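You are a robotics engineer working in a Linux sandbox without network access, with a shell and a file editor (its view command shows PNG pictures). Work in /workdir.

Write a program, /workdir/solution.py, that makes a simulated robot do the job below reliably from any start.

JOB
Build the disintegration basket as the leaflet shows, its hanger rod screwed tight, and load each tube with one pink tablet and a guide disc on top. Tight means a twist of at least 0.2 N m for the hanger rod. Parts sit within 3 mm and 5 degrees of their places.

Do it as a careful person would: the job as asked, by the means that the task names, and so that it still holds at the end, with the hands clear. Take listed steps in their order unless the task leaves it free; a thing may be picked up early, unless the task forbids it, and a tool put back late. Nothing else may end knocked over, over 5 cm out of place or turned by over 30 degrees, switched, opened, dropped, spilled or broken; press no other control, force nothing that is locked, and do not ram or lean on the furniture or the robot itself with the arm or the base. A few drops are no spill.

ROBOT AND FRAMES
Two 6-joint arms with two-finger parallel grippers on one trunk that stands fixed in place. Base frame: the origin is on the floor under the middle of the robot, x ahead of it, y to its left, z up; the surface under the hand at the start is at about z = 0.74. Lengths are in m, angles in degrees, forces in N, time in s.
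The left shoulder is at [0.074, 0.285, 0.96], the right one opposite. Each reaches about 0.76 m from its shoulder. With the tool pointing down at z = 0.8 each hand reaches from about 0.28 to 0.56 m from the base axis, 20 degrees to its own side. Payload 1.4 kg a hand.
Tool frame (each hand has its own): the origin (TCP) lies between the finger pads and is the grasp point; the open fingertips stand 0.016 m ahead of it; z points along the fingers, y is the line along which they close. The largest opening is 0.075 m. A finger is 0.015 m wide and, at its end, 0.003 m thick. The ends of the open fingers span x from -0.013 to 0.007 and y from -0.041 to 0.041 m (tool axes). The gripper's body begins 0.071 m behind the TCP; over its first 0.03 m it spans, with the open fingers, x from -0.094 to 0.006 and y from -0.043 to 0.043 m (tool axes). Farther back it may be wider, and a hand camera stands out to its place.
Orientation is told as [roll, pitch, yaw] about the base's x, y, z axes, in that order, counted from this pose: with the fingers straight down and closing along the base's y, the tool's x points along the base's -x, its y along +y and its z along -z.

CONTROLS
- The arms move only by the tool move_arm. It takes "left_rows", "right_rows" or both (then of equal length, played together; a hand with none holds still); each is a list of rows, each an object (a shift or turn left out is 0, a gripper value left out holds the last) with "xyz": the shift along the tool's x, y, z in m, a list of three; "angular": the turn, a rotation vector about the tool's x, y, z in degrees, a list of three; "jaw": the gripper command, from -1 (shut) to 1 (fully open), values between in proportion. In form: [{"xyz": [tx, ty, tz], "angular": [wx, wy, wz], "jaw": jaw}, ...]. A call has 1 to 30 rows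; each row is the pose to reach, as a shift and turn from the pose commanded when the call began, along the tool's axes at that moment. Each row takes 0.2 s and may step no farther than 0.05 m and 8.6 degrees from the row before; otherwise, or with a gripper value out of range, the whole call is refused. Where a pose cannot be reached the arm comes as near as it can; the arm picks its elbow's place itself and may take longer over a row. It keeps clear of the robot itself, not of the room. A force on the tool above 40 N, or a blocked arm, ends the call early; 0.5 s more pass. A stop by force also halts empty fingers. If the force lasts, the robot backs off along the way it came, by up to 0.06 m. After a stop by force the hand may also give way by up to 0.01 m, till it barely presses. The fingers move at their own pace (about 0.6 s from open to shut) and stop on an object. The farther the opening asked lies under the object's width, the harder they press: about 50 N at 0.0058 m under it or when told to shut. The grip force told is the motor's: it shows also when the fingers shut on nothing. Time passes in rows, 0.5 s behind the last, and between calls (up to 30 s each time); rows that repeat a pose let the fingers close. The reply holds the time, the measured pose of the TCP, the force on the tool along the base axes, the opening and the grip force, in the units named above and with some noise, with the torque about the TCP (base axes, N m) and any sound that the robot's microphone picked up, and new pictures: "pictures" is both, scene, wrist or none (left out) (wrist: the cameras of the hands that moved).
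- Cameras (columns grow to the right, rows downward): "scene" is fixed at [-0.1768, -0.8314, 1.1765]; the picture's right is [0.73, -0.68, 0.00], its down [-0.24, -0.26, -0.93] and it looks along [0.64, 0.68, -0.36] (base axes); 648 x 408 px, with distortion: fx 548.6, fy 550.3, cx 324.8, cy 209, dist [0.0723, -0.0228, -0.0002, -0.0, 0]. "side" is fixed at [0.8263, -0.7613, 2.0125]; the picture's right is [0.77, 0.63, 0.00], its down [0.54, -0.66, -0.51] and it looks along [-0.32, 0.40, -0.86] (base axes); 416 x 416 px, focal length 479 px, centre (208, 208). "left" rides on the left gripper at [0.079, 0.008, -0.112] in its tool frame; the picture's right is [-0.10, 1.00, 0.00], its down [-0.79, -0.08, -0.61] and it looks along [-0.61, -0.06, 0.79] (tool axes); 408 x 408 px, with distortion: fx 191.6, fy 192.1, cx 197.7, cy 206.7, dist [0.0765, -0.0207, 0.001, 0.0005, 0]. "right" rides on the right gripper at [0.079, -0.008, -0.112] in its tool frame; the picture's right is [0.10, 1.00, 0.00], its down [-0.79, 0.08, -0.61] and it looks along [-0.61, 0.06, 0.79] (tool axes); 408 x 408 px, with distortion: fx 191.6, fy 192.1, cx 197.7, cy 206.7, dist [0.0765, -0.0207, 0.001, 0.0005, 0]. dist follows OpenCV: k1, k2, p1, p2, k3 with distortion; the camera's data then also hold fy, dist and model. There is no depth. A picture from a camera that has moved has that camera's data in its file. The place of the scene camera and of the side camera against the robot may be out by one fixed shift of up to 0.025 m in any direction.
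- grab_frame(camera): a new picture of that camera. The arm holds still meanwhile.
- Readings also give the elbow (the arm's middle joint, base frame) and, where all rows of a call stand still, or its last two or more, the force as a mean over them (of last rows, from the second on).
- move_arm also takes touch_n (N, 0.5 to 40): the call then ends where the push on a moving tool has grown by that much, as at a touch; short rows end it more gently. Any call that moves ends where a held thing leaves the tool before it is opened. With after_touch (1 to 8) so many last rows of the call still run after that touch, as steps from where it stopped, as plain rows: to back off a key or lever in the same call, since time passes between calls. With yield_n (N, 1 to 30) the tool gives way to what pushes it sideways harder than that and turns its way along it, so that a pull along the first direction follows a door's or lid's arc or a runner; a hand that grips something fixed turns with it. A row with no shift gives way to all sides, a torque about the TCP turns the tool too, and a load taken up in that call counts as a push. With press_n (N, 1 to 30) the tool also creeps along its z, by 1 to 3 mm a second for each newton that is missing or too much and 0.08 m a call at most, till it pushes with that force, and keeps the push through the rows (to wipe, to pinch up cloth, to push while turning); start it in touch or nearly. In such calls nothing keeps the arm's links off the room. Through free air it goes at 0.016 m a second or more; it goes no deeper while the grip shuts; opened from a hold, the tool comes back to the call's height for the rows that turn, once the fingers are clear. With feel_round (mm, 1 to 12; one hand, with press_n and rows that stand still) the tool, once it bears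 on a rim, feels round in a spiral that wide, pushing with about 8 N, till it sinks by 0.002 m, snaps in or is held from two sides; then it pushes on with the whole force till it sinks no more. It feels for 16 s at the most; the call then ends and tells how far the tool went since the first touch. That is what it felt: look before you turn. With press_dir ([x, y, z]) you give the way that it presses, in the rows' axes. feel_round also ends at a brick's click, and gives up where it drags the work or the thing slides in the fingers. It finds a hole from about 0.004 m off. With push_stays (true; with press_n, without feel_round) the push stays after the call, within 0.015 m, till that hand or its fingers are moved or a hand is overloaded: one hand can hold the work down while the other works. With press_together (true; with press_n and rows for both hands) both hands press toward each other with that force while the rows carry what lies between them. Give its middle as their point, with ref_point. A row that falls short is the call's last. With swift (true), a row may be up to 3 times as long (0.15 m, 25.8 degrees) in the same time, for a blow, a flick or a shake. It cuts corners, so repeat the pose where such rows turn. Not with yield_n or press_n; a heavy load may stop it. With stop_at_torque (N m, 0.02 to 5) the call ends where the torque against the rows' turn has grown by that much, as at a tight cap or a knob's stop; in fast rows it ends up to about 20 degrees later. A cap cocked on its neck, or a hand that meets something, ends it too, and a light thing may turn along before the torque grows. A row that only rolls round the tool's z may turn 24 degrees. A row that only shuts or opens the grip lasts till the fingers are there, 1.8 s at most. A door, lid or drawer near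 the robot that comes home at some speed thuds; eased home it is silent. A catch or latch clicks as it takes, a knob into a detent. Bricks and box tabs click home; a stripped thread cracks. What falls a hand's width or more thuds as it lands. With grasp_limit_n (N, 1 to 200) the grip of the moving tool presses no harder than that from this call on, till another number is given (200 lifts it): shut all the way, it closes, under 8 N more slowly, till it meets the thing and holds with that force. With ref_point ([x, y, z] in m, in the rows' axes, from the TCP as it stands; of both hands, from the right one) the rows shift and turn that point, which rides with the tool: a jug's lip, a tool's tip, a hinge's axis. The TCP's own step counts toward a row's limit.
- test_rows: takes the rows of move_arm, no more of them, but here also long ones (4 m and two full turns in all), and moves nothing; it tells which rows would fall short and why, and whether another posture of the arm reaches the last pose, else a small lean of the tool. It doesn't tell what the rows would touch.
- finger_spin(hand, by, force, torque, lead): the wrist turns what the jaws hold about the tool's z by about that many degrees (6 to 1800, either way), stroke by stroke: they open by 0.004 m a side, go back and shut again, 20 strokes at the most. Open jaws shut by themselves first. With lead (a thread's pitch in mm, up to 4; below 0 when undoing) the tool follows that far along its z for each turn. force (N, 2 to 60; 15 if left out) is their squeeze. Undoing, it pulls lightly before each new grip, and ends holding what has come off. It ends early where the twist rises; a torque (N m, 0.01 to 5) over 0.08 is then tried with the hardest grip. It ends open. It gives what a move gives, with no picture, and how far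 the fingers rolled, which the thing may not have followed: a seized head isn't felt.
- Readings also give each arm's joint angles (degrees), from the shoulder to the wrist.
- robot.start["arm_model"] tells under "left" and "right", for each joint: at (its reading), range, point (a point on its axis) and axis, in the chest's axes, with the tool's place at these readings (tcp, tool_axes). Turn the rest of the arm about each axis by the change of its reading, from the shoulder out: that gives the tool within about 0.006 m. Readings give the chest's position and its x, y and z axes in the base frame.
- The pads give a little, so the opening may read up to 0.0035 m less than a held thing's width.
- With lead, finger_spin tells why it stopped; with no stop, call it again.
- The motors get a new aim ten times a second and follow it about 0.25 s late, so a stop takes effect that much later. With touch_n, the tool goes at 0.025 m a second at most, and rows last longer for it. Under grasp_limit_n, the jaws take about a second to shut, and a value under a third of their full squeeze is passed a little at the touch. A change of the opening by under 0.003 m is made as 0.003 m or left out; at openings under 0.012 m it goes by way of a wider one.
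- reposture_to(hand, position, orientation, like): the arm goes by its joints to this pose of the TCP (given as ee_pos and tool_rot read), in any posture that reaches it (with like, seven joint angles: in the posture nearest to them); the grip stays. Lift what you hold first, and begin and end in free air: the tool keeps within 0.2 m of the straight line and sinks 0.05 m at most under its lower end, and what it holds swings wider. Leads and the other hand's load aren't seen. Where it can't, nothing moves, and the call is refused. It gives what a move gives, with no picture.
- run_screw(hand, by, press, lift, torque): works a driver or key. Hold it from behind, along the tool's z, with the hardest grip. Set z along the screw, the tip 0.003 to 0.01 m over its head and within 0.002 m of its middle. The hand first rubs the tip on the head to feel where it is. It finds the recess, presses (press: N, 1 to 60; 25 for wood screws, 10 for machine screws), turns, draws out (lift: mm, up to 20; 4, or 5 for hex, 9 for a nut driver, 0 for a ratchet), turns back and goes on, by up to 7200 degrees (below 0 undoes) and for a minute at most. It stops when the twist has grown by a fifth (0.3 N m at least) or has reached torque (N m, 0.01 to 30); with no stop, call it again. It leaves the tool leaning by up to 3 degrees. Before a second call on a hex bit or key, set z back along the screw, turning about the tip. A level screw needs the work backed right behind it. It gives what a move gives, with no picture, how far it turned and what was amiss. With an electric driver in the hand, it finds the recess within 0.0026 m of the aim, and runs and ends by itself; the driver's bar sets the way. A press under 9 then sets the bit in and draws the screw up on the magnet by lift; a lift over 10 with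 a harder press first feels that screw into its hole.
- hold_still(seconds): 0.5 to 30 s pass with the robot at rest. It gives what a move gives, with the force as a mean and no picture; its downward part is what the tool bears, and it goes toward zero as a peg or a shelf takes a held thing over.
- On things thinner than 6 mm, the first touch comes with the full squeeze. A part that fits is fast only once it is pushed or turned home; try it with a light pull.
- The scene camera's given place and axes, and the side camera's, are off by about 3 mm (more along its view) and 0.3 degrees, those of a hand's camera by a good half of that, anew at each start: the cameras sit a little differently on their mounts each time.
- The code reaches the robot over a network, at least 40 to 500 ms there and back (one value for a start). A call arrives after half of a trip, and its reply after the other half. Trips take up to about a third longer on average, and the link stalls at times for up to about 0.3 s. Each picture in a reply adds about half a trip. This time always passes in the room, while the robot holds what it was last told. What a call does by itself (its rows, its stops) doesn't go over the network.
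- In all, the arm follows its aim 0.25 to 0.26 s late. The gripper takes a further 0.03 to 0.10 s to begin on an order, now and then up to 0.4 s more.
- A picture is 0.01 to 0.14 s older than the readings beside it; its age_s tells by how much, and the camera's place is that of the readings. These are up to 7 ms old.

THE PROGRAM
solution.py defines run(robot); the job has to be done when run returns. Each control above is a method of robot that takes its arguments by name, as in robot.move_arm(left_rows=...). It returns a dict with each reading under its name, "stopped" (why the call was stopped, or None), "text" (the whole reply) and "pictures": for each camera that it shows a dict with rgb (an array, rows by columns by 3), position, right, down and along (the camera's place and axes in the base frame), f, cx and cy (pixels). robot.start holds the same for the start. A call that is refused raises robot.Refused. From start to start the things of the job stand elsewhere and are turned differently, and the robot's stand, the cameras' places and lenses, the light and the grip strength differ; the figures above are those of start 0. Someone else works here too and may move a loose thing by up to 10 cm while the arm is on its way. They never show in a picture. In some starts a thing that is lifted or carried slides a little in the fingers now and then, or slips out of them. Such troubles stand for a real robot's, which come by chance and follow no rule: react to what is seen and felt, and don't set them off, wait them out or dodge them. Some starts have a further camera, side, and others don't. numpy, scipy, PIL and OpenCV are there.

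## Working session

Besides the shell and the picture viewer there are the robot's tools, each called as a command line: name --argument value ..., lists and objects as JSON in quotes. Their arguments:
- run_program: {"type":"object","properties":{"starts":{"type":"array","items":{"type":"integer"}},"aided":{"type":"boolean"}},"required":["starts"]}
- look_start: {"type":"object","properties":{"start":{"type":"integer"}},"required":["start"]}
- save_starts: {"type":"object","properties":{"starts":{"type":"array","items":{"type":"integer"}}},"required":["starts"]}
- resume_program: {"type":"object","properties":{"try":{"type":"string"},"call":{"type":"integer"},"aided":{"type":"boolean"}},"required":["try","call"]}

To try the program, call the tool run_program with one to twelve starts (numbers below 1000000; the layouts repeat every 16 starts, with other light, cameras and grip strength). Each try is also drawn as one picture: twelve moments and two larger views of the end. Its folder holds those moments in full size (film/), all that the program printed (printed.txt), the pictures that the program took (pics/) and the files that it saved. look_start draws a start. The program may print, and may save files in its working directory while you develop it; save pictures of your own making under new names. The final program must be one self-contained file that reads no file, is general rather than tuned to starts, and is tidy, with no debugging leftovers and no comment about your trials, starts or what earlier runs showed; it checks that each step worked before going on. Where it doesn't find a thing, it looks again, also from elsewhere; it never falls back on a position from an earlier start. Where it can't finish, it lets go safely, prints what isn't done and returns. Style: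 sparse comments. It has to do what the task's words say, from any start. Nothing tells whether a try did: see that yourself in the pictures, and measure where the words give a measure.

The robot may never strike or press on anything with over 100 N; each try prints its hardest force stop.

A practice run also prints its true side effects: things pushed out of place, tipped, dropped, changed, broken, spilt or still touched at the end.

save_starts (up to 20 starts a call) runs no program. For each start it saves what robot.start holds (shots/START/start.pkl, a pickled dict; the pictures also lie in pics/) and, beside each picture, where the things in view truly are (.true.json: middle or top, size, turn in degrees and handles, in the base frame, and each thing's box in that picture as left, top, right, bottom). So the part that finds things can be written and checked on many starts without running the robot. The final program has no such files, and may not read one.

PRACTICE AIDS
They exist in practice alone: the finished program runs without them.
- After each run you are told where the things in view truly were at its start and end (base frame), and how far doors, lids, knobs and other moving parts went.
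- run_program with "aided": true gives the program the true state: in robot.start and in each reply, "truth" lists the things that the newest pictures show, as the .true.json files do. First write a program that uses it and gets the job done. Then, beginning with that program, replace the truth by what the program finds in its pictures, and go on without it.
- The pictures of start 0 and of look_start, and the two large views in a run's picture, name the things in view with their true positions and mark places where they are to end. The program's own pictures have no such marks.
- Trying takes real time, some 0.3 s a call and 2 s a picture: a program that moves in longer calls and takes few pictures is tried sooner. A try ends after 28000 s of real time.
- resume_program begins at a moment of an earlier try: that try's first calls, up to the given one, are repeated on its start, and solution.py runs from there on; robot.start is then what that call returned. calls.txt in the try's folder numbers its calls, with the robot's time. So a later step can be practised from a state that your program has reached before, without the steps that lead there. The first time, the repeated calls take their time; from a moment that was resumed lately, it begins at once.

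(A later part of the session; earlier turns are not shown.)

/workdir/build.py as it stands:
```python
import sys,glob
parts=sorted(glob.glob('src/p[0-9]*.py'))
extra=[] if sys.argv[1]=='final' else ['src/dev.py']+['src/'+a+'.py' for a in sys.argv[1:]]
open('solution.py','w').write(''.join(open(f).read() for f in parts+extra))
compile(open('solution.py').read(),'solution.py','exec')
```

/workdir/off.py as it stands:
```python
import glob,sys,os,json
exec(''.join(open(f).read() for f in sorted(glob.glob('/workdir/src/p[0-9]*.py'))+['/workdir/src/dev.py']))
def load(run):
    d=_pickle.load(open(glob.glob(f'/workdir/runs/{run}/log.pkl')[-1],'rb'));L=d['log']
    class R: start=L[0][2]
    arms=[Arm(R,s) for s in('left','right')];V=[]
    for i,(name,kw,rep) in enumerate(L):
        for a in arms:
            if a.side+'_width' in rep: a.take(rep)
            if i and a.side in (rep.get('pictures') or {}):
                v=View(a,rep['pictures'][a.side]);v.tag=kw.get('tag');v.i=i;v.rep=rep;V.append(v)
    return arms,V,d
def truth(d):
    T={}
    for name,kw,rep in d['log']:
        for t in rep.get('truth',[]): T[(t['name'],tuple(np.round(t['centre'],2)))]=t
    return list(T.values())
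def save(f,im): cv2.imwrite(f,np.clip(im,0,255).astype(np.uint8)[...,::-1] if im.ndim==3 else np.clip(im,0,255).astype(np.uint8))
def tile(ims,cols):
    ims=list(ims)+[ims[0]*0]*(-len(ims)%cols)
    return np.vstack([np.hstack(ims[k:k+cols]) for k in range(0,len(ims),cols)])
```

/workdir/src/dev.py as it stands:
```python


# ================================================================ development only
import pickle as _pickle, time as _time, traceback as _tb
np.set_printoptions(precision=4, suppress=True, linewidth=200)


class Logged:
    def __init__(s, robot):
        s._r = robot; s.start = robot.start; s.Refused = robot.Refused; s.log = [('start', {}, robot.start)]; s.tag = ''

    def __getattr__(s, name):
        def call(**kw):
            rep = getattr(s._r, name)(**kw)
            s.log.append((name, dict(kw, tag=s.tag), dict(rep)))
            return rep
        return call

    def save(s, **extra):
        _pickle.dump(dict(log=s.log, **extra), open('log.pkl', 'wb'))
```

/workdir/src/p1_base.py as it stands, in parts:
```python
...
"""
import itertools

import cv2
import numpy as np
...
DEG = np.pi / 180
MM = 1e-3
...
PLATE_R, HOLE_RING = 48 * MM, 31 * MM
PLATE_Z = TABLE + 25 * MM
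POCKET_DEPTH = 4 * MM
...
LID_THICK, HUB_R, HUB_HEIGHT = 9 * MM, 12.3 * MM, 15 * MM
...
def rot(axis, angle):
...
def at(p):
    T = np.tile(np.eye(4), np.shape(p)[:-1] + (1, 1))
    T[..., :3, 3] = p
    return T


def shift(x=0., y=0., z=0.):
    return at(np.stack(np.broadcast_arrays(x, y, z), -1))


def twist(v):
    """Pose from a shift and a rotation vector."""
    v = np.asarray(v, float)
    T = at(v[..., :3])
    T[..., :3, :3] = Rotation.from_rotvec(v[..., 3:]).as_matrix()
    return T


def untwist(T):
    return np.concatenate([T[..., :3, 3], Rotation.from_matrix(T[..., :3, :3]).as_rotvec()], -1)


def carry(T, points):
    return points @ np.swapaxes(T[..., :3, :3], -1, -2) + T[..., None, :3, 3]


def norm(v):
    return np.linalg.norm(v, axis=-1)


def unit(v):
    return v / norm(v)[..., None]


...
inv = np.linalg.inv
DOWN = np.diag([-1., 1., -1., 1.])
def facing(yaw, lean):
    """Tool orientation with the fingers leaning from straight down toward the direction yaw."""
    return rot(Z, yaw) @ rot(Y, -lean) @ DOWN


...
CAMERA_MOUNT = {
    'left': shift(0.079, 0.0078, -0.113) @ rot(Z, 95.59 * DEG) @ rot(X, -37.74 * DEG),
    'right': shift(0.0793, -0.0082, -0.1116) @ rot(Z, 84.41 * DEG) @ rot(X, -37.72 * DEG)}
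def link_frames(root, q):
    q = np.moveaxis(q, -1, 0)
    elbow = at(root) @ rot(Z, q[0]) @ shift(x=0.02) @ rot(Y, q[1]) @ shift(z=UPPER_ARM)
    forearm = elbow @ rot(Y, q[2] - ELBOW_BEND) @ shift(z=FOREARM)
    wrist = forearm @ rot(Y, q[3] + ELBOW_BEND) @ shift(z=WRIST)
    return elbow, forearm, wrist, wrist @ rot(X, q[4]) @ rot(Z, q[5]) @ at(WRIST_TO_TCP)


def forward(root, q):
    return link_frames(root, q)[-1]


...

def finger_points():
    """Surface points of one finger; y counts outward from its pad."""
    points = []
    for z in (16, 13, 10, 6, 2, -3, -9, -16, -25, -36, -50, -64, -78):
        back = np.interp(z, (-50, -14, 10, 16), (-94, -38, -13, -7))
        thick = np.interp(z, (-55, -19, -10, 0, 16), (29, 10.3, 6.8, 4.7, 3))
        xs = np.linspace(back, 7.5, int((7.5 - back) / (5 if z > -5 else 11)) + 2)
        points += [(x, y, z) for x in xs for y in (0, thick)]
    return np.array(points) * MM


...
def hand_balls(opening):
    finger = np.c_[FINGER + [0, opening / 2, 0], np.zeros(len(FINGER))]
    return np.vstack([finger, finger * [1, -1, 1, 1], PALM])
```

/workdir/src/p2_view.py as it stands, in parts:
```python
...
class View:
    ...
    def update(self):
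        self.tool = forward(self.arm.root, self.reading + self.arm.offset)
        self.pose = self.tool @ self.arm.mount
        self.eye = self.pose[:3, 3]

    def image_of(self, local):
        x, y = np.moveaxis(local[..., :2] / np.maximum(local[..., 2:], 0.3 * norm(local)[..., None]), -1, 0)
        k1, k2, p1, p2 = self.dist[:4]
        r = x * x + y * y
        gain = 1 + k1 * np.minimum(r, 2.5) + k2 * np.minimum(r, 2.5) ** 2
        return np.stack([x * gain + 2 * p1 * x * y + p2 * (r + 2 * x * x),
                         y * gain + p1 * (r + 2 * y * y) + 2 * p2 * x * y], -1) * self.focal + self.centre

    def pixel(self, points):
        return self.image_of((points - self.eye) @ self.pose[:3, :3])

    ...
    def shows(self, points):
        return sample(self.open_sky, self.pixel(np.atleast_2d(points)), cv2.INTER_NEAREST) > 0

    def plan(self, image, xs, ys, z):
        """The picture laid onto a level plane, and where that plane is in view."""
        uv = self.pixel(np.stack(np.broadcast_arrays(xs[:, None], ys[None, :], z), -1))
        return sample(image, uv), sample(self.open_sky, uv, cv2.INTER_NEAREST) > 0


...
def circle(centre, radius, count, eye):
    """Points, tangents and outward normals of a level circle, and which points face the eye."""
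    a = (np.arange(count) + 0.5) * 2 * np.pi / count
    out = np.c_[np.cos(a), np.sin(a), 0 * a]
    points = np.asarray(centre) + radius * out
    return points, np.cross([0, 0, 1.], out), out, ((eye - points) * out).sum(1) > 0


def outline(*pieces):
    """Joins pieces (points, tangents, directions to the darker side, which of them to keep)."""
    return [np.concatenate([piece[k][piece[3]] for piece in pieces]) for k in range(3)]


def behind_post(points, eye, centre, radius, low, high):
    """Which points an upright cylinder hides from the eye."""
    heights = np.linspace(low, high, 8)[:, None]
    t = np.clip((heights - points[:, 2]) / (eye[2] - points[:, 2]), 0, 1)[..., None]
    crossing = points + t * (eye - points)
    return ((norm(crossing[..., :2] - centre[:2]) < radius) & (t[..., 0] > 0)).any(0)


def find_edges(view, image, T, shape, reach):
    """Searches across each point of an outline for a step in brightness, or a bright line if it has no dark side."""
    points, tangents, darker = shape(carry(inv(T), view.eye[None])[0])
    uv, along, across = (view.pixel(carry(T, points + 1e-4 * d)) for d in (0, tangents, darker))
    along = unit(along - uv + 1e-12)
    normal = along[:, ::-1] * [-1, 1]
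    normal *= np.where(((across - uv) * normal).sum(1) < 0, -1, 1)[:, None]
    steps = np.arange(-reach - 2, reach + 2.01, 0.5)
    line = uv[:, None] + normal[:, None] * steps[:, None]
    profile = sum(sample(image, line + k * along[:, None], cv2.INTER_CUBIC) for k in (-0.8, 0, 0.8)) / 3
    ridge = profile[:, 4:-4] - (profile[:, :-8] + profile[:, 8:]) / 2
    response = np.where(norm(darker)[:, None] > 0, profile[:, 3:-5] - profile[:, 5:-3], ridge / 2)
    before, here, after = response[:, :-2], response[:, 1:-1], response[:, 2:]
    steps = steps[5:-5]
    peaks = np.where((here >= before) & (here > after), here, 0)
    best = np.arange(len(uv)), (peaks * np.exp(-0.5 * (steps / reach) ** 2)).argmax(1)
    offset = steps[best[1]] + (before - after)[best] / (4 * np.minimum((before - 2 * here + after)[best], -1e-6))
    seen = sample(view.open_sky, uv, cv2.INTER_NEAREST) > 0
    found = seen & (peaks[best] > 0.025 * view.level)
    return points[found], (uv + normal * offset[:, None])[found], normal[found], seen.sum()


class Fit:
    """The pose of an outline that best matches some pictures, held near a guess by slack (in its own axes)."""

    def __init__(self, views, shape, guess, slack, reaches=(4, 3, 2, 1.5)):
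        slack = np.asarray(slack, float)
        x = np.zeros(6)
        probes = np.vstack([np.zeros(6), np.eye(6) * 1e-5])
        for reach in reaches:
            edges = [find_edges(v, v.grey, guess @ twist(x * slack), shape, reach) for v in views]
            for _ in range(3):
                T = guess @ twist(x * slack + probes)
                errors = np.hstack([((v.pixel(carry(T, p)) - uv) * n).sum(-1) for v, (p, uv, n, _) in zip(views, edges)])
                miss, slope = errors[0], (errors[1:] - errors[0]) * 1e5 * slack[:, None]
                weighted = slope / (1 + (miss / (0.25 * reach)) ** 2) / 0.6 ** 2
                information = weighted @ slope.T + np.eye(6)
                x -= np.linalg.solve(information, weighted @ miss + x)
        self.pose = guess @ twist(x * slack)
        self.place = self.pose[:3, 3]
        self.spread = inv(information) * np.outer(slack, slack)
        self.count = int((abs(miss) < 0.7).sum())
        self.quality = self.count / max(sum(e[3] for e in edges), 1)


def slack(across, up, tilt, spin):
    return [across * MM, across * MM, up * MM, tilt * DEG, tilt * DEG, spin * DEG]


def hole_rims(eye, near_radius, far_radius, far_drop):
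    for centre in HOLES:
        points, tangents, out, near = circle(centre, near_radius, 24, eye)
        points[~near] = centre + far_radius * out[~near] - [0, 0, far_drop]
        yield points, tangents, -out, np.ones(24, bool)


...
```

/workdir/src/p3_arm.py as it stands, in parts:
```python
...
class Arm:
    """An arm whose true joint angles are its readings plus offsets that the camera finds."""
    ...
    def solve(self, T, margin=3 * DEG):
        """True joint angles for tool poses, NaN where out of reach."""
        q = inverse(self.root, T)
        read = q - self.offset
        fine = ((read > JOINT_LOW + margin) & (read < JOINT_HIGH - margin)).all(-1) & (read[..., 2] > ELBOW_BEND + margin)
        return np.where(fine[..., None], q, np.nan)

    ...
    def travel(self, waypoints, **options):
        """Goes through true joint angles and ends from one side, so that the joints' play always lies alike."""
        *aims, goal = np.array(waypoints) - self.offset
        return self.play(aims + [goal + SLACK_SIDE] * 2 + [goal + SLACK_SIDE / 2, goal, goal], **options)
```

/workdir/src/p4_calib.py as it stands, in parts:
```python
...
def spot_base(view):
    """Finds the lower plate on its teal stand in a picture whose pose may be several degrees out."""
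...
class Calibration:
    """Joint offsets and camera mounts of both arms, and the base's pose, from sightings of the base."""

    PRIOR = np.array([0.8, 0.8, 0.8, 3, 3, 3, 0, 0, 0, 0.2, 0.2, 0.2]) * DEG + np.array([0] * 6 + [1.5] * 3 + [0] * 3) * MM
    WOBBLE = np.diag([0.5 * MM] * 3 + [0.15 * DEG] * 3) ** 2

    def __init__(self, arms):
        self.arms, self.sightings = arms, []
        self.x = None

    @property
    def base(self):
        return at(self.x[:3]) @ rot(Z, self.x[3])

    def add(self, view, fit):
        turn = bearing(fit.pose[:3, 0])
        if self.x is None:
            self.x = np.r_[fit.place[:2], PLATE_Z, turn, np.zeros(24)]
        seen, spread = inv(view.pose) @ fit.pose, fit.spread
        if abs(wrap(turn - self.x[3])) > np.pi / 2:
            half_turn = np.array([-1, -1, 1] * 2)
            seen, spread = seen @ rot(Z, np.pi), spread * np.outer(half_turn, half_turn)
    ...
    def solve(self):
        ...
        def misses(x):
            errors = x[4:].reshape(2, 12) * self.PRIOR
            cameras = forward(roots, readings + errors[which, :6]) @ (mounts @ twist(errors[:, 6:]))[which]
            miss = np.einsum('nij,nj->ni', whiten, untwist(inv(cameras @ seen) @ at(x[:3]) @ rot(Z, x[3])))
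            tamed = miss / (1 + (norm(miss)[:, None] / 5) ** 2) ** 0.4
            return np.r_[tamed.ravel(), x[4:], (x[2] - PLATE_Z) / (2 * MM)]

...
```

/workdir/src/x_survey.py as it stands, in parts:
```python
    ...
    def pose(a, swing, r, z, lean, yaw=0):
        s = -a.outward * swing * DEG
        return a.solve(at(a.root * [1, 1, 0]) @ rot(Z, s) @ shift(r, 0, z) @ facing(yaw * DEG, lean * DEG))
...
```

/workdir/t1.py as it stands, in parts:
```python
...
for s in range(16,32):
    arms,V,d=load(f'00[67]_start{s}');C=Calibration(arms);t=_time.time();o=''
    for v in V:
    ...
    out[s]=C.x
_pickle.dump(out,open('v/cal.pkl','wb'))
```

```bash
cd /workdir; cat > t2.py <<'E'
exec(open('off.py').read())
np.set_printoptions(precision=2)
cal=_pickle.load(open('v/cal.pkl','rb'));D=[]
for s in range(16,32):
    arms,V,d=load(f'00[67]_start{s}');C=Calibration(arms)
    for v in V:
        f=spot_base(v)
        if f:C.add(v,f)
    C.solve();tabs=np.array([t['centre'] for t in truth(d) if 'tablet' in t['name'] and t['tilt'] in(0,180)]);obs=[]
    for v in V:
        v.update();red=(v.rgb[...,0]-v.rgb[...,1])/v.level
        n,lab,st,ce=cv2.connectedComponentsWithStats(((red>.12)&(v.open_sky>0)).astype(np.uint8))
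        for t in tabs:
            u=v.pixel(t[None])[0]
            if n<2 or not v.shows(t+np.array([[0,0,0],[.012,0,0],[-.012,0,0],[0,.012,0],[0,-.012,0]])).all():continue
            k=1+norm(ce[1:]-u).argmin()
            if norm(ce[k]-u)<12 and st[k,4]>12: obs.append((arms.index(v.arm),v.reading,t,v.ray(ce[k])@v.pose[:3,:3]))
    D.append((s,C.x,C.sightings,obs,np.array([a.root for a in arms])))
_pickle.dump(D,open('v/joint.pkl','wb'));print([len(x[3]) for x in D])
E
python t2.py; cat > t3.py <<'E'
exec(open('off.py').read())
np.set_printoptions(precision=2)
D=_pickle.load(open('v/joint.pkl','rb'));PR=Calibration.PRIOR;M=np.array([CAMERA_MOUNT['left'],CAMERA_MOUNT['right']])
def levers(root,q):
    el,fo,wr,tool=link_frames(root,q);sh=at(root)@rot(Z,q[...,0])@shift(x=.02)
    pts=[(sh[...,:3,3]+el[...,:3,3])/2,(el[...,:3,3]+fo[...,:3,3])/2,(fo[...,:3,3]+wr[...,:3,3])/2,(tool@shift(-.03,0,-.115))[...,:3,3]];m=[1.47,.98,.87,.8]
    o=[sh,el,fo];out=[0*q[...,0]]
    for j in range(3): out.append(sum(m[k]*9.81*np.cross(pts[k]-o[j][...,:3,3],[0,0,-1]) for k in range(j,4)).__mul__(o[j][...,:3,1]).sum(-1))
    t=m[3]*9.81*np.cross(pts[3]-wr[...,:3,3],[0,0,-1]);out+=[(t*wr[...,:3,0]).sum(-1),(t*tool[...,:3,2]).sum(-1)]
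    return np.stack(out,-1)
P=[]
for s,x,si,obs,roots in D:
    w,r,se,wh=map(np.array,zip(*si));w2,r2,t,ray=map(np.array,zip(*obs));P.append((w,r,se,wh,w2,r2,t,ray,roots,levers(roots[w],r),levers(roots[w2],r2)))
def res(x,g,p):
    w,r,se,wh,w2,r2,t,ray,roots,l,l2=p;e=x[3:].reshape(2,12)*PR;mo=M@twist(e[:,6:]);sag=np.r_[0,g[2:5],g[4],g[4]]*DEG
    se=se.copy();se[:,:3,3]*=1+g[0]/100
    cam=forward(roots[w],r+e[w,:6]+l*sag)@mo[w]
    m=np.einsum('nij,nj->ni',wh,untwist(inv(cam@se)@shift(x[0],x[1],.765+g[1]*MM)@rot(Z,x[2])))
    cam=forward(roots[w2],r2+e[w2,:6]+l2*sag)@mo[w2]
    d=unit(np.einsum('nij,ni->nj',cam[:,:3,:3],t-cam[:,:3,3]))-ray
    return np.r_[m.ravel(),(d/.004).ravel(),x[3:]],len(w)*6,d.size
def solve(free):
    g=np.zeros(5);xs=[np.delete(d[1],2) for d in D]
    for it in range(8):
        A=np.zeros((5,5));b=np.zeros(5);keep=[];tot=np.zeros(3)
        for x,p in zip(xs,P):
            r,n1,n2=res(x,g,p);J=np.array([(res(x+e*1e-6,g,p)[0]-r)*1e6 for e in np.eye(27)]).T;G=np.array([(res(x,g+e*1e-5,p)[0]-r)*1e5 for e in np.eye(5)]).T
            W=1/(1+(r/2)**2);W[-24:]=1;H=inv(J.T*W@J);K=J.T*W@G;A+=G.T*W@G-K.T@H@K;b+=G.T*W@r-K.T@H@(J.T*W@r);keep.append((H,K,J.T*W@r))
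            tot+=[np.median(abs(r[:n1])),np.median(abs(r[n1:n1+n2])),(r[-24:]**2).mean()]
        A+=np.diag(np.where(free,0,1e12));dg=-np.linalg.solve(A,b);g+=dg
        for x,(H,K,c) in zip(xs,keep): x-=H@(c+K@dg)
    E=np.array([x[3:].reshape(2,12)*PR for x in xs]).reshape(-1,12)
    print(free,g,np.sqrt(np.diag(inv(A))),tot/16);print(' mean',E[:,:6].mean(0)/DEG,'sd',E[:,:6].std(0)/DEG,E[:,6:9].mean(0)*1e3,E[:,6:9].std(0)*1e3,E[:,9:].std(0)/DEG);print(' yaw',np.array([x[2] for x in xs])/DEG)
solve([0,0,0,0,0]);solve([1,1,0,0,0]);solve([1,1,1,1,1])
print(P[0][-2])
E
python t3.py
```

```text
[27, 30, 39, 27, 32, 14, 35, 26, 36, 27, 22, 19, 26, 37, 31, 35]
[0, 0, 0, 0, 0] [ 0.  0.  0. -0.  0.] [0. 0. 0. 0. 0.] [0.79 0.58 1.  ]
 mean [ 0.14  1.01 -1.08  0.7  -0.01  0.04] sd [0.75 0.71 0.66 2.01 1.14 2.63] [-0.01 -0.27 -1.84] [0.82 2.01 1.28] [0.09 0.01 0.04]
 yaw [ -0.1   -0.06  -0.39   0.35   0.16   0.4   -0.13  -0.45   0.1   -0.51   0.63  -0.77  -0.39  -0.25   0.3  -45.11]
[1, 1, 0, 0, 0] [ 0.67  0.55  0.   -0.    0.  ] [0.06 0.22 0.   0.   0.  ] [0.8  0.58 0.94]
 mean [ 0.16  0.73 -1.05  0.89 -0.03  0.04] sd [0.76 0.7  0.65 2.02 1.14 2.63] [-0.01 -0.36 -1.85] [0.98 1.97 1.23] [0.09 0.02 0.04]
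 yaw [ -0.07  -0.02  -0.39   0.29   0.17   0.48  -0.11  -0.43   0.08  -0.56   0.67  -0.78  -0.49  -0.25   0.42 -45.08]
[1, 1, 1, 1, 1] [ 0.43  1.04  0.06 -0.13  0.37] [0.06 0.23 0.01 0.04 0.08] [0.71 0.56 0.62]
 mean [ 0.1  -0.24 -0.01  0.81 -0.08  0.02] sd [0.74 0.75 0.72 2.03 1.16 2.64] [ 0.07 -0.17 -0.3 ] [0.92 2.07 1.29] [0.09 0.02 0.04]
 yaw [ -0.06  -0.06  -0.46   0.36   0.19   0.4   -0.1   -0.44   0.07  -0.56   0.67  -0.85  -0.44  -0.25   0.36 -45.06]
[[-0.    6.27  5.24 -0.11 -0.    0.  ]
 [-0.   10.51  5.48  0.24 -0.    0.  ]
 [-0.   10.56  5.47  0.23  0.    0.  ]
 [-0.   10.56  5.48  0.23 -0.    0.  ]
 [-0.    6.32  5.24 -0.11 -0.    0.  ]
 [ 0.    6.35  5.24 -0.11 -0.    0.  ]
 [ 0.   10.56  5.47  0.23 -0.    0.  ]
 [ 0.   10.57  5.48  0.24 -0.    0.  ]
 [ 0.   10.61  5.47  0.23 -0.    0.  ]
 [-0.   10.6   5.48  0.22 -0.    0.  ]]
```

```bash
cd /workdir; python - <<'E'
s=open('src/p2_view.py').read()
a=s.index("class Fit:");b=s.index("def slack(")
s=s[:a]+'''class Fit:
    """The pose of an outline that best matches some pictures, held near a guess by slack (in its own axes)."""

    GLOW = 0.3  # pixels by which bright faces may look larger than they are

    def __init__(self, views, shape, guess, slack, reaches=(4, 3, 2, 1.5)):
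        slack = np.asarray(slack, float)
        x = np.zeros(7)
        probes = np.vstack([np.zeros(6), np.eye(6) * 1e-5])
        for reach in reaches:
            edges = [find_edges(v, v.grey, guess @ twist(x[:6] * slack), shape, reach) for v in views]
            glow = self.GLOW * np.concatenate([e.is_step for e in edges])
            for _ in range(3):
                T = guess @ twist(x[:6] * slack + probes)
                errors = np.hstack([((v.pixel(carry(T, e.points)) - e.uv) * e.normal).sum(-1) for v, e in zip(views, edges)])
                miss = errors[0] + glow * x[6]
                slope = np.vstack([(errors[1:] - errors[0]) * 1e5 * slack[:, None], glow])
                weighted = slope / (1 + (miss / (0.25 * reach)) ** 2) / 0.6 ** 2
                information = weighted @ slope.T + np.eye(7)
                x -= np.linalg.solve(information, weighted @ miss + x)
        self.pose = guess @ twist(x[:6] * slack)
        self.place = self.pose[:3, 3]
        self.spread = inv(information)[:6, :6] * np.outer(slack, slack)
        self.count = int((abs(miss) < 0.7).sum())
        self.quality = self.count / max(sum(e.sought for e in edges), 1)


'''+s[b:]
s=s.replace("    return points[found], (uv + normal * offset[:, None])[found], normal[found], seen.sum()",
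"    return SimpleNamespace(points=points[found], uv=(uv + normal * offset[:, None])[found], normal=normal[found],\n                           is_step=norm(darker[found]) > 0, sought=seen.sum())")
s+='''

def lid_shape(eye):
    """The top plate, about the middle of its flat top."""
    pieces = [circle((0, 0, 0), PLATE_R, 72, eye)[:3] + (np.ones(72, bool),)]
    pieces += hole_rims(eye, 11.7 * MM, 10.7 * MM, 1.5 * MM)
    return outline(*[piece[:3] + (~behind_post(piece[0], eye, np.zeros(3), HUB_R + MM, 0, HUB_HEIGHT),) for piece in pieces])
'''
open('src/p2_view.py','w').write(s)
s=open('src/p1_base.py').read()
s=s.replace("import itertools\n","import itertools\nfrom types import SimpleNamespace\n")
open('src/p1_base.py','w').write(s)
E
cat > src/x_cal.py <<'E'


def run(robot):
    robot = Logged(robot)
    arms = [Arm(robot, s) for s in ('left', 'right')]
    def pose(a, swing, r, z, lean, yaw=0):
        s = -a.outward * swing * DEG
        return a.solve(at(a.root * [1, 1, 0]) @ rot(Z, s) @ shift(r, 0, z) @ facing(yaw * DEG, lean * DEG))
    C = Calibration(arms)
    for a in arms:
        a.travel([pose(a, -10, .2, 1.0, 0)], opening=0)
    rng = np.random.default_rng(0)
    for a in arms:
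        robot.tag = 'survey'
        for sw, r, z, lean in [(12, .26, .98, 0), (45, .44, .98, 15), (28, .44, .98, 15), (10, .44, .98, 15)]:
            v = a.travel([pose(a, sw, r, z, lean)], look=True)
            f = spot_base(v)
            if f: C.add(v, f)
        C.solve(); P = C.base[:3, 3]
        n = 60000
        T = at(P + np.c_[rng.uniform(-.25, .06, n), rng.uniform(-.2, .2, n), rng.uniform(.085, .3, n)]) @ rot(Z, rng.uniform(-3, 3, n)) @ rot(Y, rng.uniform(-1, .6, n)) @ rot(X, rng.uniform(-.6, .6, n)) @ DOWN
        q = a.solve(T, 6 * DEG); ok = ~np.isnan(q[:, 0]); T, q = T[ok], q[ok]
        loc = carry(inv(T @ a.mount), P[None])[:, 0]; uv = v.image_of(loc)
        H = carry(T, hand_balls(0)[::4, :3]) ; low = H[..., 2] - hand_balls(0)[::4, 3]
        near = norm(H[..., :2] - P[:2]) < .12
        ok = (norm(loc) < .3) & (uv[:, 1] > 50) & (uv[:, 1] < 150) & (abs(uv[:, 0] - 200) < 130) & ((low > .9) | (near & (low > .85))).all(1) & (H[..., 0].max(1) < P[0] + .1) & (abs(q[:, 0]) < 1.2)
        q = q[ok]; pick = [0]; sc = np.array([3, 2, 2, 1, 1, .6])
        for k in range(25): pick.append(norm((q[:, None] - q[pick]) * sc).min(1).argmax())
        todo = list(q[pick]); robot.tag = 'cal'
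        while todo:
            k = int(np.argmin([abs(t - a.joints).max() for t in todo])); g = todo.pop(k)
            way = np.linspace(a.joints, g, 12); Hh = carry(forward(a.root, way), hand_balls(0)[:, :3])[..., 2] - hand_balls(0)[:, 3]
            via = []
            if Hh.min() < .9:
                via = [a.joints - [0, .2, 0, 0, 0, 0], g - [0, .2, 0, 0, 0, 0]]
            v = a.travel(via + [g], look=True)
            if a.stopped: print(a.stopped)
        a.travel([a.joints - [0, .25, 0, 0, 0, 0], pose(a, -10, .2, 1.0, 0)])
    robot.save()
E
python build.py x_cal
```

```text
(no output)
```

run_program --starts '[17,26,22]' --aided true

```text
start 17: the program ran to its end; ended at 258 s after 70 calls; force stops 0; side effects: none; picture: runs/008_start17/film.png
truly, at the start (base frame, m): basket tube middle [0.637, 0.297, 0.779], turned 123.0 degrees; pink test tablet middle [0.325, 0.004, 0.743], turned 130.0 degrees; guide disc middle [0.389, -0.171, 0.759], turned -77.0 degrees; basket tube middle [0.428, 0.116, 0.779], turned 140.0 degrees; pink test tablet middle [0.528, -0.242, 0.743], turned 159.0 degrees; guide disc middle [0.399, -0.216, 0.759], turned -77.0 degrees; basket tube middle [0.596, -0.061, 0.779], turned 158.0 degrees; pink test tablet middle [0.503, -0.126, 0.743], turned 41.0 degrees; guide disc middle [0.41, -0.261, 0.759], turned -77.0 degrees; basket tube middle [0.52, 0.389, 0.779], turned 62.0 degrees; pink test tablet middle [0.373, -0.252, 0.749], turned -6.0 degrees; guide disc middle [0.42, -0.306, 0.759], turned -77.0 degrees; basket tube middle [0.276, 0.033, 0.779], turned -45.0 degrees; pink test tablet middle [0.266, -0.331, 0.743], turned -142.0 degrees; guide disc middle [0.43, -0.351, 0.759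], turned -77.0 degrees; basket tube middle [0.5, 0.103, 0.779], turned -65.0 degrees
truly, at the end (base frame, m): basket tube middle [0.637, 0.297, 0.779], turned 123.0 degrees; pink test tablet middle [0.325, 0.004, 0.743], turned 130.0 degrees; guide disc middle [0.389, -0.171, 0.759], turned -77.0 degrees; basket tube middle [0.428, 0.116, 0.779], turned 140.0 degrees; pink test tablet middle [0.528, -0.242, 0.743], turned 159.0 degrees; guide disc middle [0.399, -0.216, 0.759], turned -77.0 degrees; basket tube middle [0.596, -0.061, 0.779], turned 158.0 degrees; pink test tablet middle [0.503, -0.126, 0.743], turned 41.0 degrees; guide disc middle [0.41, -0.261, 0.759], turned -77.0 degrees; basket tube middle [0.52, 0.389, 0.779], turned 62.0 degrees; pink test tablet middle [0.373, -0.252, 0.749], turned -6.0 degrees; guide disc middle [0.42, -0.306, 0.759], turned -77.0 degrees; basket tube middle [0.276, 0.033, 0.779], turned -45.0 degrees; pink test tablet middle [0.266, -0.331, 0.743], turned -142.0 degrees; guide disc middle [0.43, -0.351, 0.759], turned -77.0 degrees; basket tube middle [0.5, 0.103, 0.779], turned -65.0 degrees

start 26: the program ran to its end; ended at 245 s after 66 calls; force stops 0; side effects: none; picture: runs/008_start26/film.png
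truly, at the start (base frame, m): basket tube middle [0.501, 0.215, 0.787], turned 9.0 degrees; pink test tablet middle [0.24, -0.292, 0.743], turned -34.0 degrees; guide disc middle [0.357, -0.151, 0.759], turned -84.0 degrees; basket tube middle [0.502, 0.365, 0.779], turned 149.0 degrees; pink test tablet middle [0.315, -0.142, 0.749], turned 140.0 degrees; guide disc middle [0.362, -0.197, 0.759], turned -84.0 degrees; basket tube middle [0.313, 0.371, 0.779], turned 2.0 degrees; pink test tablet middle [0.48, -0.266, 0.743], turned -11.0 degrees; guide disc middle [0.366, -0.243, 0.759], turned -84.0 degrees; basket tube middle [0.25, -0.022, 0.779], turned -115.0 degrees; pink test tablet middle [0.387, -0.098, 0.743], turned 169.0 degrees; guide disc middle [0.371, -0.288, 0.759], turned -84.0 degrees; basket tube middle [0.324, -0.009, 0.779], turned 10.0 degrees; pink test tablet middle [0.454, -0.389, 0.743], turned 43.0 degrees; guide disc middle [0.376, -0.334, 0.759], turned -84.0 degrees; basket tube middle [0.301, 0.076, 0.779], turned 173.0 degrees
truly, at the end (base frame, m): basket tube middle [0.501, 0.215, 0.787], turned 9.0 degrees; pink test tablet middle [0.24, -0.292, 0.743], turned -34.0 degrees; guide disc middle [0.357, -0.151, 0.759], turned -84.0 degrees; basket tube middle [0.502, 0.365, 0.779], turned 149.0 degrees; pink test tablet middle [0.315, -0.142, 0.749], turned 140.0 degrees; guide disc middle [0.362, -0.197, 0.759], turned -84.0 degrees; basket tube middle [0.313, 0.371, 0.779], turned 2.0 degrees; pink test tablet middle [0.48, -0.266, 0.743], turned -11.0 degrees; guide disc middle [0.366, -0.243, 0.759], turned -84.0 degrees; basket tube middle [0.25, -0.022, 0.779], turned -115.0 degrees; pink test tablet middle [0.387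, -0.098, 0.743], turned 169.0 degrees; guide disc middle [0.371, -0.288, 0.759], turned -84.0 degrees; basket tube middle [0.324, -0.009, 0.779], turned 10.0 degrees; pink test tablet middle [0.454, -0.389, 0.743], turned 43.0 degrees; guide disc middle [0.376, -0.334, 0.759], turned -84.0 degrees; basket tube middle [0.301, 0.076, 0.779], turned 173.0 degrees

start 22: the program ran to its end; ended at 219 s after 66 calls; force stops 0; side effects: none; picture: runs/008_start22/film.png
truly, at the start (base frame, m): basket tube middle [0.451, 0.358, 0.753], turned 89.0 degrees; pink test tablet middle [0.427, 0.129, 0.743], turned -91.0 degrees; guide disc middle [0.504, -0.096, 0.759], turned -94.0 degrees; basket tube middle [0.625, 0.009, 0.779], turned 22.0 degrees; pink test tablet middle [0.384, 0.062, 0.743], turned -110.0 degrees; guide disc middle [0.501, -0.142, 0.759], turned -94.0 degrees; basket tube middle [0.339, 0.164, 0.779], turned 57.0 degrees; pink test tablet middle [0.377, -0.276, 0.743], turned -142.0 degrees; guide disc middle [0.498, -0.188, 0.759], turned -94.0 degrees; basket tube middle [0.355, 0.396, 0.779], turned -162.0 degrees; pink test tablet middle [0.405, -0.404, 0.743], turned 0.0 degrees; guide disc middle [0.495, -0.234, 0.759], turned -94.0 degrees; basket tube middle [0.63, 0.073, 0.779], turned 125.0 degrees; pink test tablet middle [0.56, -0.322, 0.743], turned -118.0 degrees; guide disc middle [0.492, -0.28, 0.759], turned -94.0 degrees; basket tube middle [0.497, 0.164, 0.779], turned -167.0 degrees
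truly, at the end (base frame, m): basket tube middle [0.451, 0.358, 0.753], turned 89.0 degrees; pink test tablet middle [0.427, 0.129, 0.743], turned -91.0 degrees; guide disc middle [0.504, -0.096, 0.759], turned -94.0 degrees; basket tube middle [0.625, 0.009, 0.779], turned 22.0 degrees; pink test tablet middle [0.384, 0.062, 0.743], turned -110.0 degrees; guide disc middle [0.501, -0.142, 0.759], turned -94.0 degrees; basket tube middle [0.339, 0.164, 0.779], turned 57.0 degrees; pink test tablet middle [0.377, -0.276, 0.743], turned -142.0 degrees; guide disc middle [0.498, -0.188, 0.759], turned -94.0 degrees; basket tube middle [0.355, 0.396, 0.779], turned -162.0 degrees; pink test tablet middle [0.405, -0.404, 0.743], turned 0.0 degrees; guide disc middle [0.495, -0.234, 0.759], turned -94.0 degrees; basket tube middle [0.63, 0.073, 0.779], turned 125.0 degrees; guide disc middle [0.492, -0.28, 0.759], turned -94.0 degrees; basket tube middle [0.497, 0.164, 0.779], turned -167.0 degrees; guide disc middle [0.489, -0.326, 0.759], turned -94.0 degrees
```

```bash
cd /workdir; cat > t4.py <<'E'
exec(open('off.py').read())
np.set_printoptions(precision=2)
D=[]
for s in (17,26,22):
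    arms,V,d=load(f'008_start{s}');C=Calibration(arms)
    for v in V:
        f=spot_base(v)
        if f:C.add(v,f)
    C.solve();C.sightings=[];lag=[]
    for v in V:
        v.update();f=Fit([v],base_shape,C.base,slack(10,10,5,5))
        if f.quality>.7 and f.count>150:C.add(v,f)
    C.solve();print(s,len(C.sightings),np.median(norm(C.misses)),C.x[:4],arms[0].offset/DEG,arms[1].offset/DEG)
    tabs=np.array([t['centre'] for t in truth(d) if 'tablet' in t['name'] and t['tilt'] in(0,180)]);obs=[]
    for v in V:
        v.update();red=(v.rgb[...,0]-v.rgb[...,1])/v.level
        n,lab,st,ce=cv2.connectedComponentsWithStats(((red>.12)&(v.open_sky>0)).astype(np.uint8))
        for t in tabs:
            u=v.pixel(t[None])[0]
            if n<2 or not v.shows(t+np.array([[0,0,0],[.012,0,0],[-.012,0,0],[0,.012,0],[0,-.012,0]])).all():continue
            k=1+norm(ce[1:]-u).argmin()
            if norm(ce[k]-u)<8 and st[k,4]>12: obs.append((arms.index(v.arm),v.reading,t,v.ray(ce[k])@v.pose[:3,:3]))
    D.append((s,C.x,C.sightings,obs,np.array([a.root for a in arms])))
_pickle.dump(D,open('v/joint.pkl','wb'));print([len(x[3]) for x in D])
E
python t4.py; sed -i 's/tot\/16/tot\/len(D)/; /^print(P\[0\]/d' t3.py; cat >> t3.py <<'E'
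E
python t3.py
```

```text
17 59 2.115799030245869 [ 0.44 -0.    0.77  0.02] [1.74 0.65 0.17 2.83 0.77 0.57] [ 0.85  0.35 -0.27  0.65 -0.09  1.63]
26 60 1.9717248557940454 [0.45 0.   0.77 0.03] [ 1.86  0.49  0.37  0.75 -0.67  0.85] [ 2.27  0.35 -0.44 -2.46  1.54  0.42]
22 60 2.1223485938145172 [ 0.5   0.03  0.76 -0.02] [-1.1   0.4   0.23 -2.06 -1.19 -2.62] [-0.7   0.16  0.63  0.43  1.09  2.35]
[97, 62, 125]
[0, 0, 0, 0, 0] [0. 0. 0. 0. 0.] [0. 0. 0. 0. 0.] [0.92 0.61 0.73]
 mean [ 0.66  0.53  0.09 -0.05  0.28  0.53] sd [0.83 0.39 0.34 1.55 0.95 1.6 ] [ 0.9   0.46 -1.43] [0.69 1.19 2.08] [0.17 0.08 0.07]
 yaw [ 0.47  0.7  -0.26]
[1, 1, 0, 0, 0] [0.38 1.33 0.   0.   0.  ] [0.06 0.18 0.   0.   0.  ] [0.84 0.61 0.8 ]
 mean [0.69 0.35 0.09 0.05 0.25 0.52] sd [0.85 0.4  0.31 1.56 0.98 1.6 ] [ 0.85  1.   -2.1 ] [0.76 1.1  2.02] [0.16 0.08 0.07]
 yaw [ 0.53  0.78 -0.27]
[1, 1, 1, 1, 1] [ 0.25  1.66  0.03 -0.02  0.56] [0.06 0.19 0.   0.03 0.04] [0.84 0.6  0.61]
 mean [ 0.71 -0.16  0.06  0.17  0.26  0.53] sd [0.86 0.4  0.32 1.55 0.99 1.61] [ 0.86 -0.31 -0.87] [0.8  1.03 1.94] [0.16 0.08 0.08]
 yaw [ 0.53  0.8  -0.28]
```

```bash
cd /workdir; cat > t5.py <<'E'
exec(open('t3.py').read().split('def res(')[0])
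def run(name,feat,sig):
  for d,p in zip(D,P):
    w,r,se,wh,w2,r2,t,ray,roots,l,l2=p;F=feat(r,l);F2=feat(r2,l2);nf=len(F)
    def res(x):
        e=x[5:29].reshape(2,12)*PR;mo=M@twist(e[:,6:]);c=x[29:].reshape(2,nf)*sig*DEG
        s2=se.copy();s2[:,:3,3]*=1+x[4]/100
        cam=forward(roots[w],r+e[w,:6]+np.einsum('nf,fnj->nj',c[w],F))@mo[w]
        raw=untwist(inv(cam@s2)@at(x[:3])@rot(Z,x[3]));m=np.einsum('nij,nj->ni',wh,raw);res.raw=raw
        cam=forward(roots[w2],r2+e[w2,:6]+np.einsum('nf,fnj->nj',c[w2],F2))@mo[w2]
        dd=unit(np.einsum('nij,ni->nj',cam[:,:3,:3],t-cam[:,:3,3]))-ray
        return np.r_[m.ravel(),(dd/.005).ravel(),x[5:]]
    o=least_squares(res,np.r_[d[1][:4],0,d[1][4:],np.zeros(2*nf)],loss='soft_l1',f_scale=2,x_scale='jac');res(o.x)
    print(name,d[0],'cost %.0f'%o.cost,1.48*np.median(abs(res.raw),0)*np.r_[[1e3]*3,[57.3]*3],'z %.1f yaw %.2f sc %.2f'%(o.x[2]*1e3,o.x[3]/DEG,o.x[4]),(o.x[29:].reshape(2,nf)*sig).ravel())
I=np.eye(6)
run('none',lambda r,l:np.array([l*0]),np.array([1]))
run('flex',lambda r,l:np.array([l*I[j] for j in range(1,6)]),np.array([.1,.1,1,1,1]))
run('play',lambda r,l:np.array([l*I[j] for j in(1,3)]+[np.tanh(l/.03)*I[j] for j in(3,4,5)]),np.array([.1,1,.3,.3,.3]))
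run('gain',lambda r,l:np.array([l*I[j] for j in(1,3)]+[r*I[j] for j in range(6)]),np.array([.1,1]+[1]*6))
E
python t5.py
```

```text
none 17 cost 388 [0.73 0.54 0.98 0.36 0.21 0.13] z 766.8 yaw 0.66 sc 0.77 [0. 0.]
none 26 cost 424 [0.55 0.9  1.04 0.4  0.3  0.19] z 768.4 yaw 1.05 sc 0.21 [0. 0.]
none 22 cost 382 [0.63 0.87 1.09 0.47 0.41 0.13] z 764.8 yaw -0.41 sc 0.46 [0. 0.]
flex 17 cost 276 [0.48 0.81 0.92 0.33 0.16 0.15] z 766.3 yaw 0.46 sc 0.54 [-0.03 -0.04  0.83 -0.13 -0.27  0.04  0.    0.48  0.67 -0.25]
flex 26 cost 302 [0.6  0.88 0.57 0.41 0.27 0.19] z 767.9 yaw 0.83 sc -0.03 [ 0.02 -0.02  0.58  0.13 -0.13  0.11  0.16  0.03  1.52  1.63]
flex 22 cost 258 [0.49 0.76 0.74 0.3  0.3  0.12] z 765.2 yaw -0.32 sc 0.17 [ 0.09 -0.01  0.29  0.93  0.9  -0.01  0.01  0.56 -0.43 -0.48]
play 17 cost 269 [0.45 0.64 0.93 0.33 0.17 0.17] z 766.3 yaw 0.48 sc 0.50 [-0.03  0.72  0.09  0.02 -0.01  0.03  0.25  0.11  0.09 -0.01]
play 26 cost 312 [0.68 0.93 0.55 0.45 0.26 0.19] z 768.2 yaw 0.88 sc -0.05 [ 0.03  0.59  0.04  0.07 -0.01  0.1  -0.08  0.04  0.15  0.14]
play 22 cost 258 [0.54 0.89 0.73 0.32 0.31 0.12] z 765.3 yaw -0.33 sc 0.13 [ 0.08  0.17  0.06  0.12  0.07 -0.01  0.58  0.04 -0.01 -0.05]
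gain 17 cost 256 [0.44 0.67 0.87 0.3  0.18 0.22] z 766.3 yaw 0.45 sc 0.60 [ 0.04  0.75 -0.25 -0.16  0.31  0.02 -0.18 -0.01  0.05  0.41  0.23 -0.01 -0.02 -0.16 -0.25 -0.03]
gain 26 cost 249 [0.51 0.65 0.73 0.37 0.3  0.26] z 766.4 yaw 0.75 sc 0.26 [ 0.04  0.63 -0.31  0.02  0.32  0.14 -0.21  0.02 -0.07  0.49  0.69  1.09 -0.38  0.02 -0.38 -0.  ]
gain 22 cost 224 [0.44 0.58 0.74 0.33 0.31 0.14] z 765.2 yaw -0.34 sc 0.16 [-0.02  0.59  0.22  0.55 -0.25  0.09 -0.27 -0.02  0.1   0.35 -0.22 -0.36  0.32 -0.08 -0.07 -0.03]
```

```bash
cd /workdir; python - <<'E'
import re
def sub(f,a,b,n=1):
    s=open(f).read();assert a in s,(f,a);open(f,'w').write(s.replace(a,b))
sub('src/p1_base.py','TABLE + 25 * MM','TABLE + 26 * MM')
sub('src/p1_base.py','def finger_points():','''def sag(q):
    """How far the shoulder and the wrist give under the arm's own weight."""
    out = np.zeros(np.shape(q))
    out[..., 1] = 0.35 * DEG * np.sin(q[..., 1])
    out[..., 3] = 0.72 * DEG * np.sin(q[..., 1:4].sum(-1))
    return out


def finger_points():''')
sub('src/p2_view.py','forward(self.arm.root, self.reading + self.arm.offset)','forward(self.arm.root, self.arm.to_true(self.reading))')
sub('src/p3_arm.py','''    @property
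    def joints(self):
        return self.reading + self.offset
''','''    def to_true(self, reading):
        return reading + self.offset + sag(reading)

    def to_reading(self, q):
        return q - self.offset - sag(q - self.offset)

    @property
    def joints(self):
        return self.to_true(self.reading)
''')
sub('src/p3_arm.py','read = q - self.offset','read = self.to_reading(q)')
sub('src/p3_arm.py','np.array(waypoints) - self.offset','self.to_reading(np.array(waypoints))')
sub('src/p4_calib.py','readings + errors[which, :6]','readings + sag(readings) + errors[which, :6]')
sub('src/p4_calib.py','[0.8, 0.8, 0.8, 3, 3, 3,','[0.8, 0.6, 0.6, 3, 3, 3,')
sub('src/p4_calib.py','(x[2] - PLATE_Z) / (2 * MM)','(x[2] - PLATE_Z) / MM')
E
cat >> off.py <<'E'
def calibrated(run):
    arms,V,d=load(run);C=Calibration(arms)
    for v in V:
        f=spot_base(v)
        if f:C.add(v,f)
    C.solve()
    for v in V:v.update()
    return arms,V,d,C
E
cat > t6.py <<'E'
exec(open('off.py').read())
ims=[]
for s in range(16,32):
    arms,V,d,C=calibrated(f'00[67]_start{s}')
    xs=np.arange(.92,.16,-.002);ys=np.arange(.66,-.62,-.002);A=[]
    for v in V:
        im,m=v.plan(v.rgb,xs,ys,.745);dist=np.hypot(xs[:,None]-v.eye[0],ys[None]-v.eye[1])
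        A.append(np.where((m&(dist<.55))[...,None],im,np.nan))
    im=np.nan_to_num(np.nanmedian(A,0)).astype(np.float32)
    for t in truth(d): cv2.circle(im,(int((.66-t['centre'][1])/.002),int((.92-t['centre'][0])/.002)),1,(255,255,0),-1)
    cv2.putText(im,str(s-16),(5,20),0,.7,(255,255,0),2);ims.append(im)
save('v/a.png',tile(ims[:8],3));save('v/b.png',tile(ims[8:],3))
E
python t6.py 2>&1 | grep -v -i warn | tail -3
```

```text
  im=np.nan_to_num(np.nanmedian(A,0)).astype(np.float32)
```

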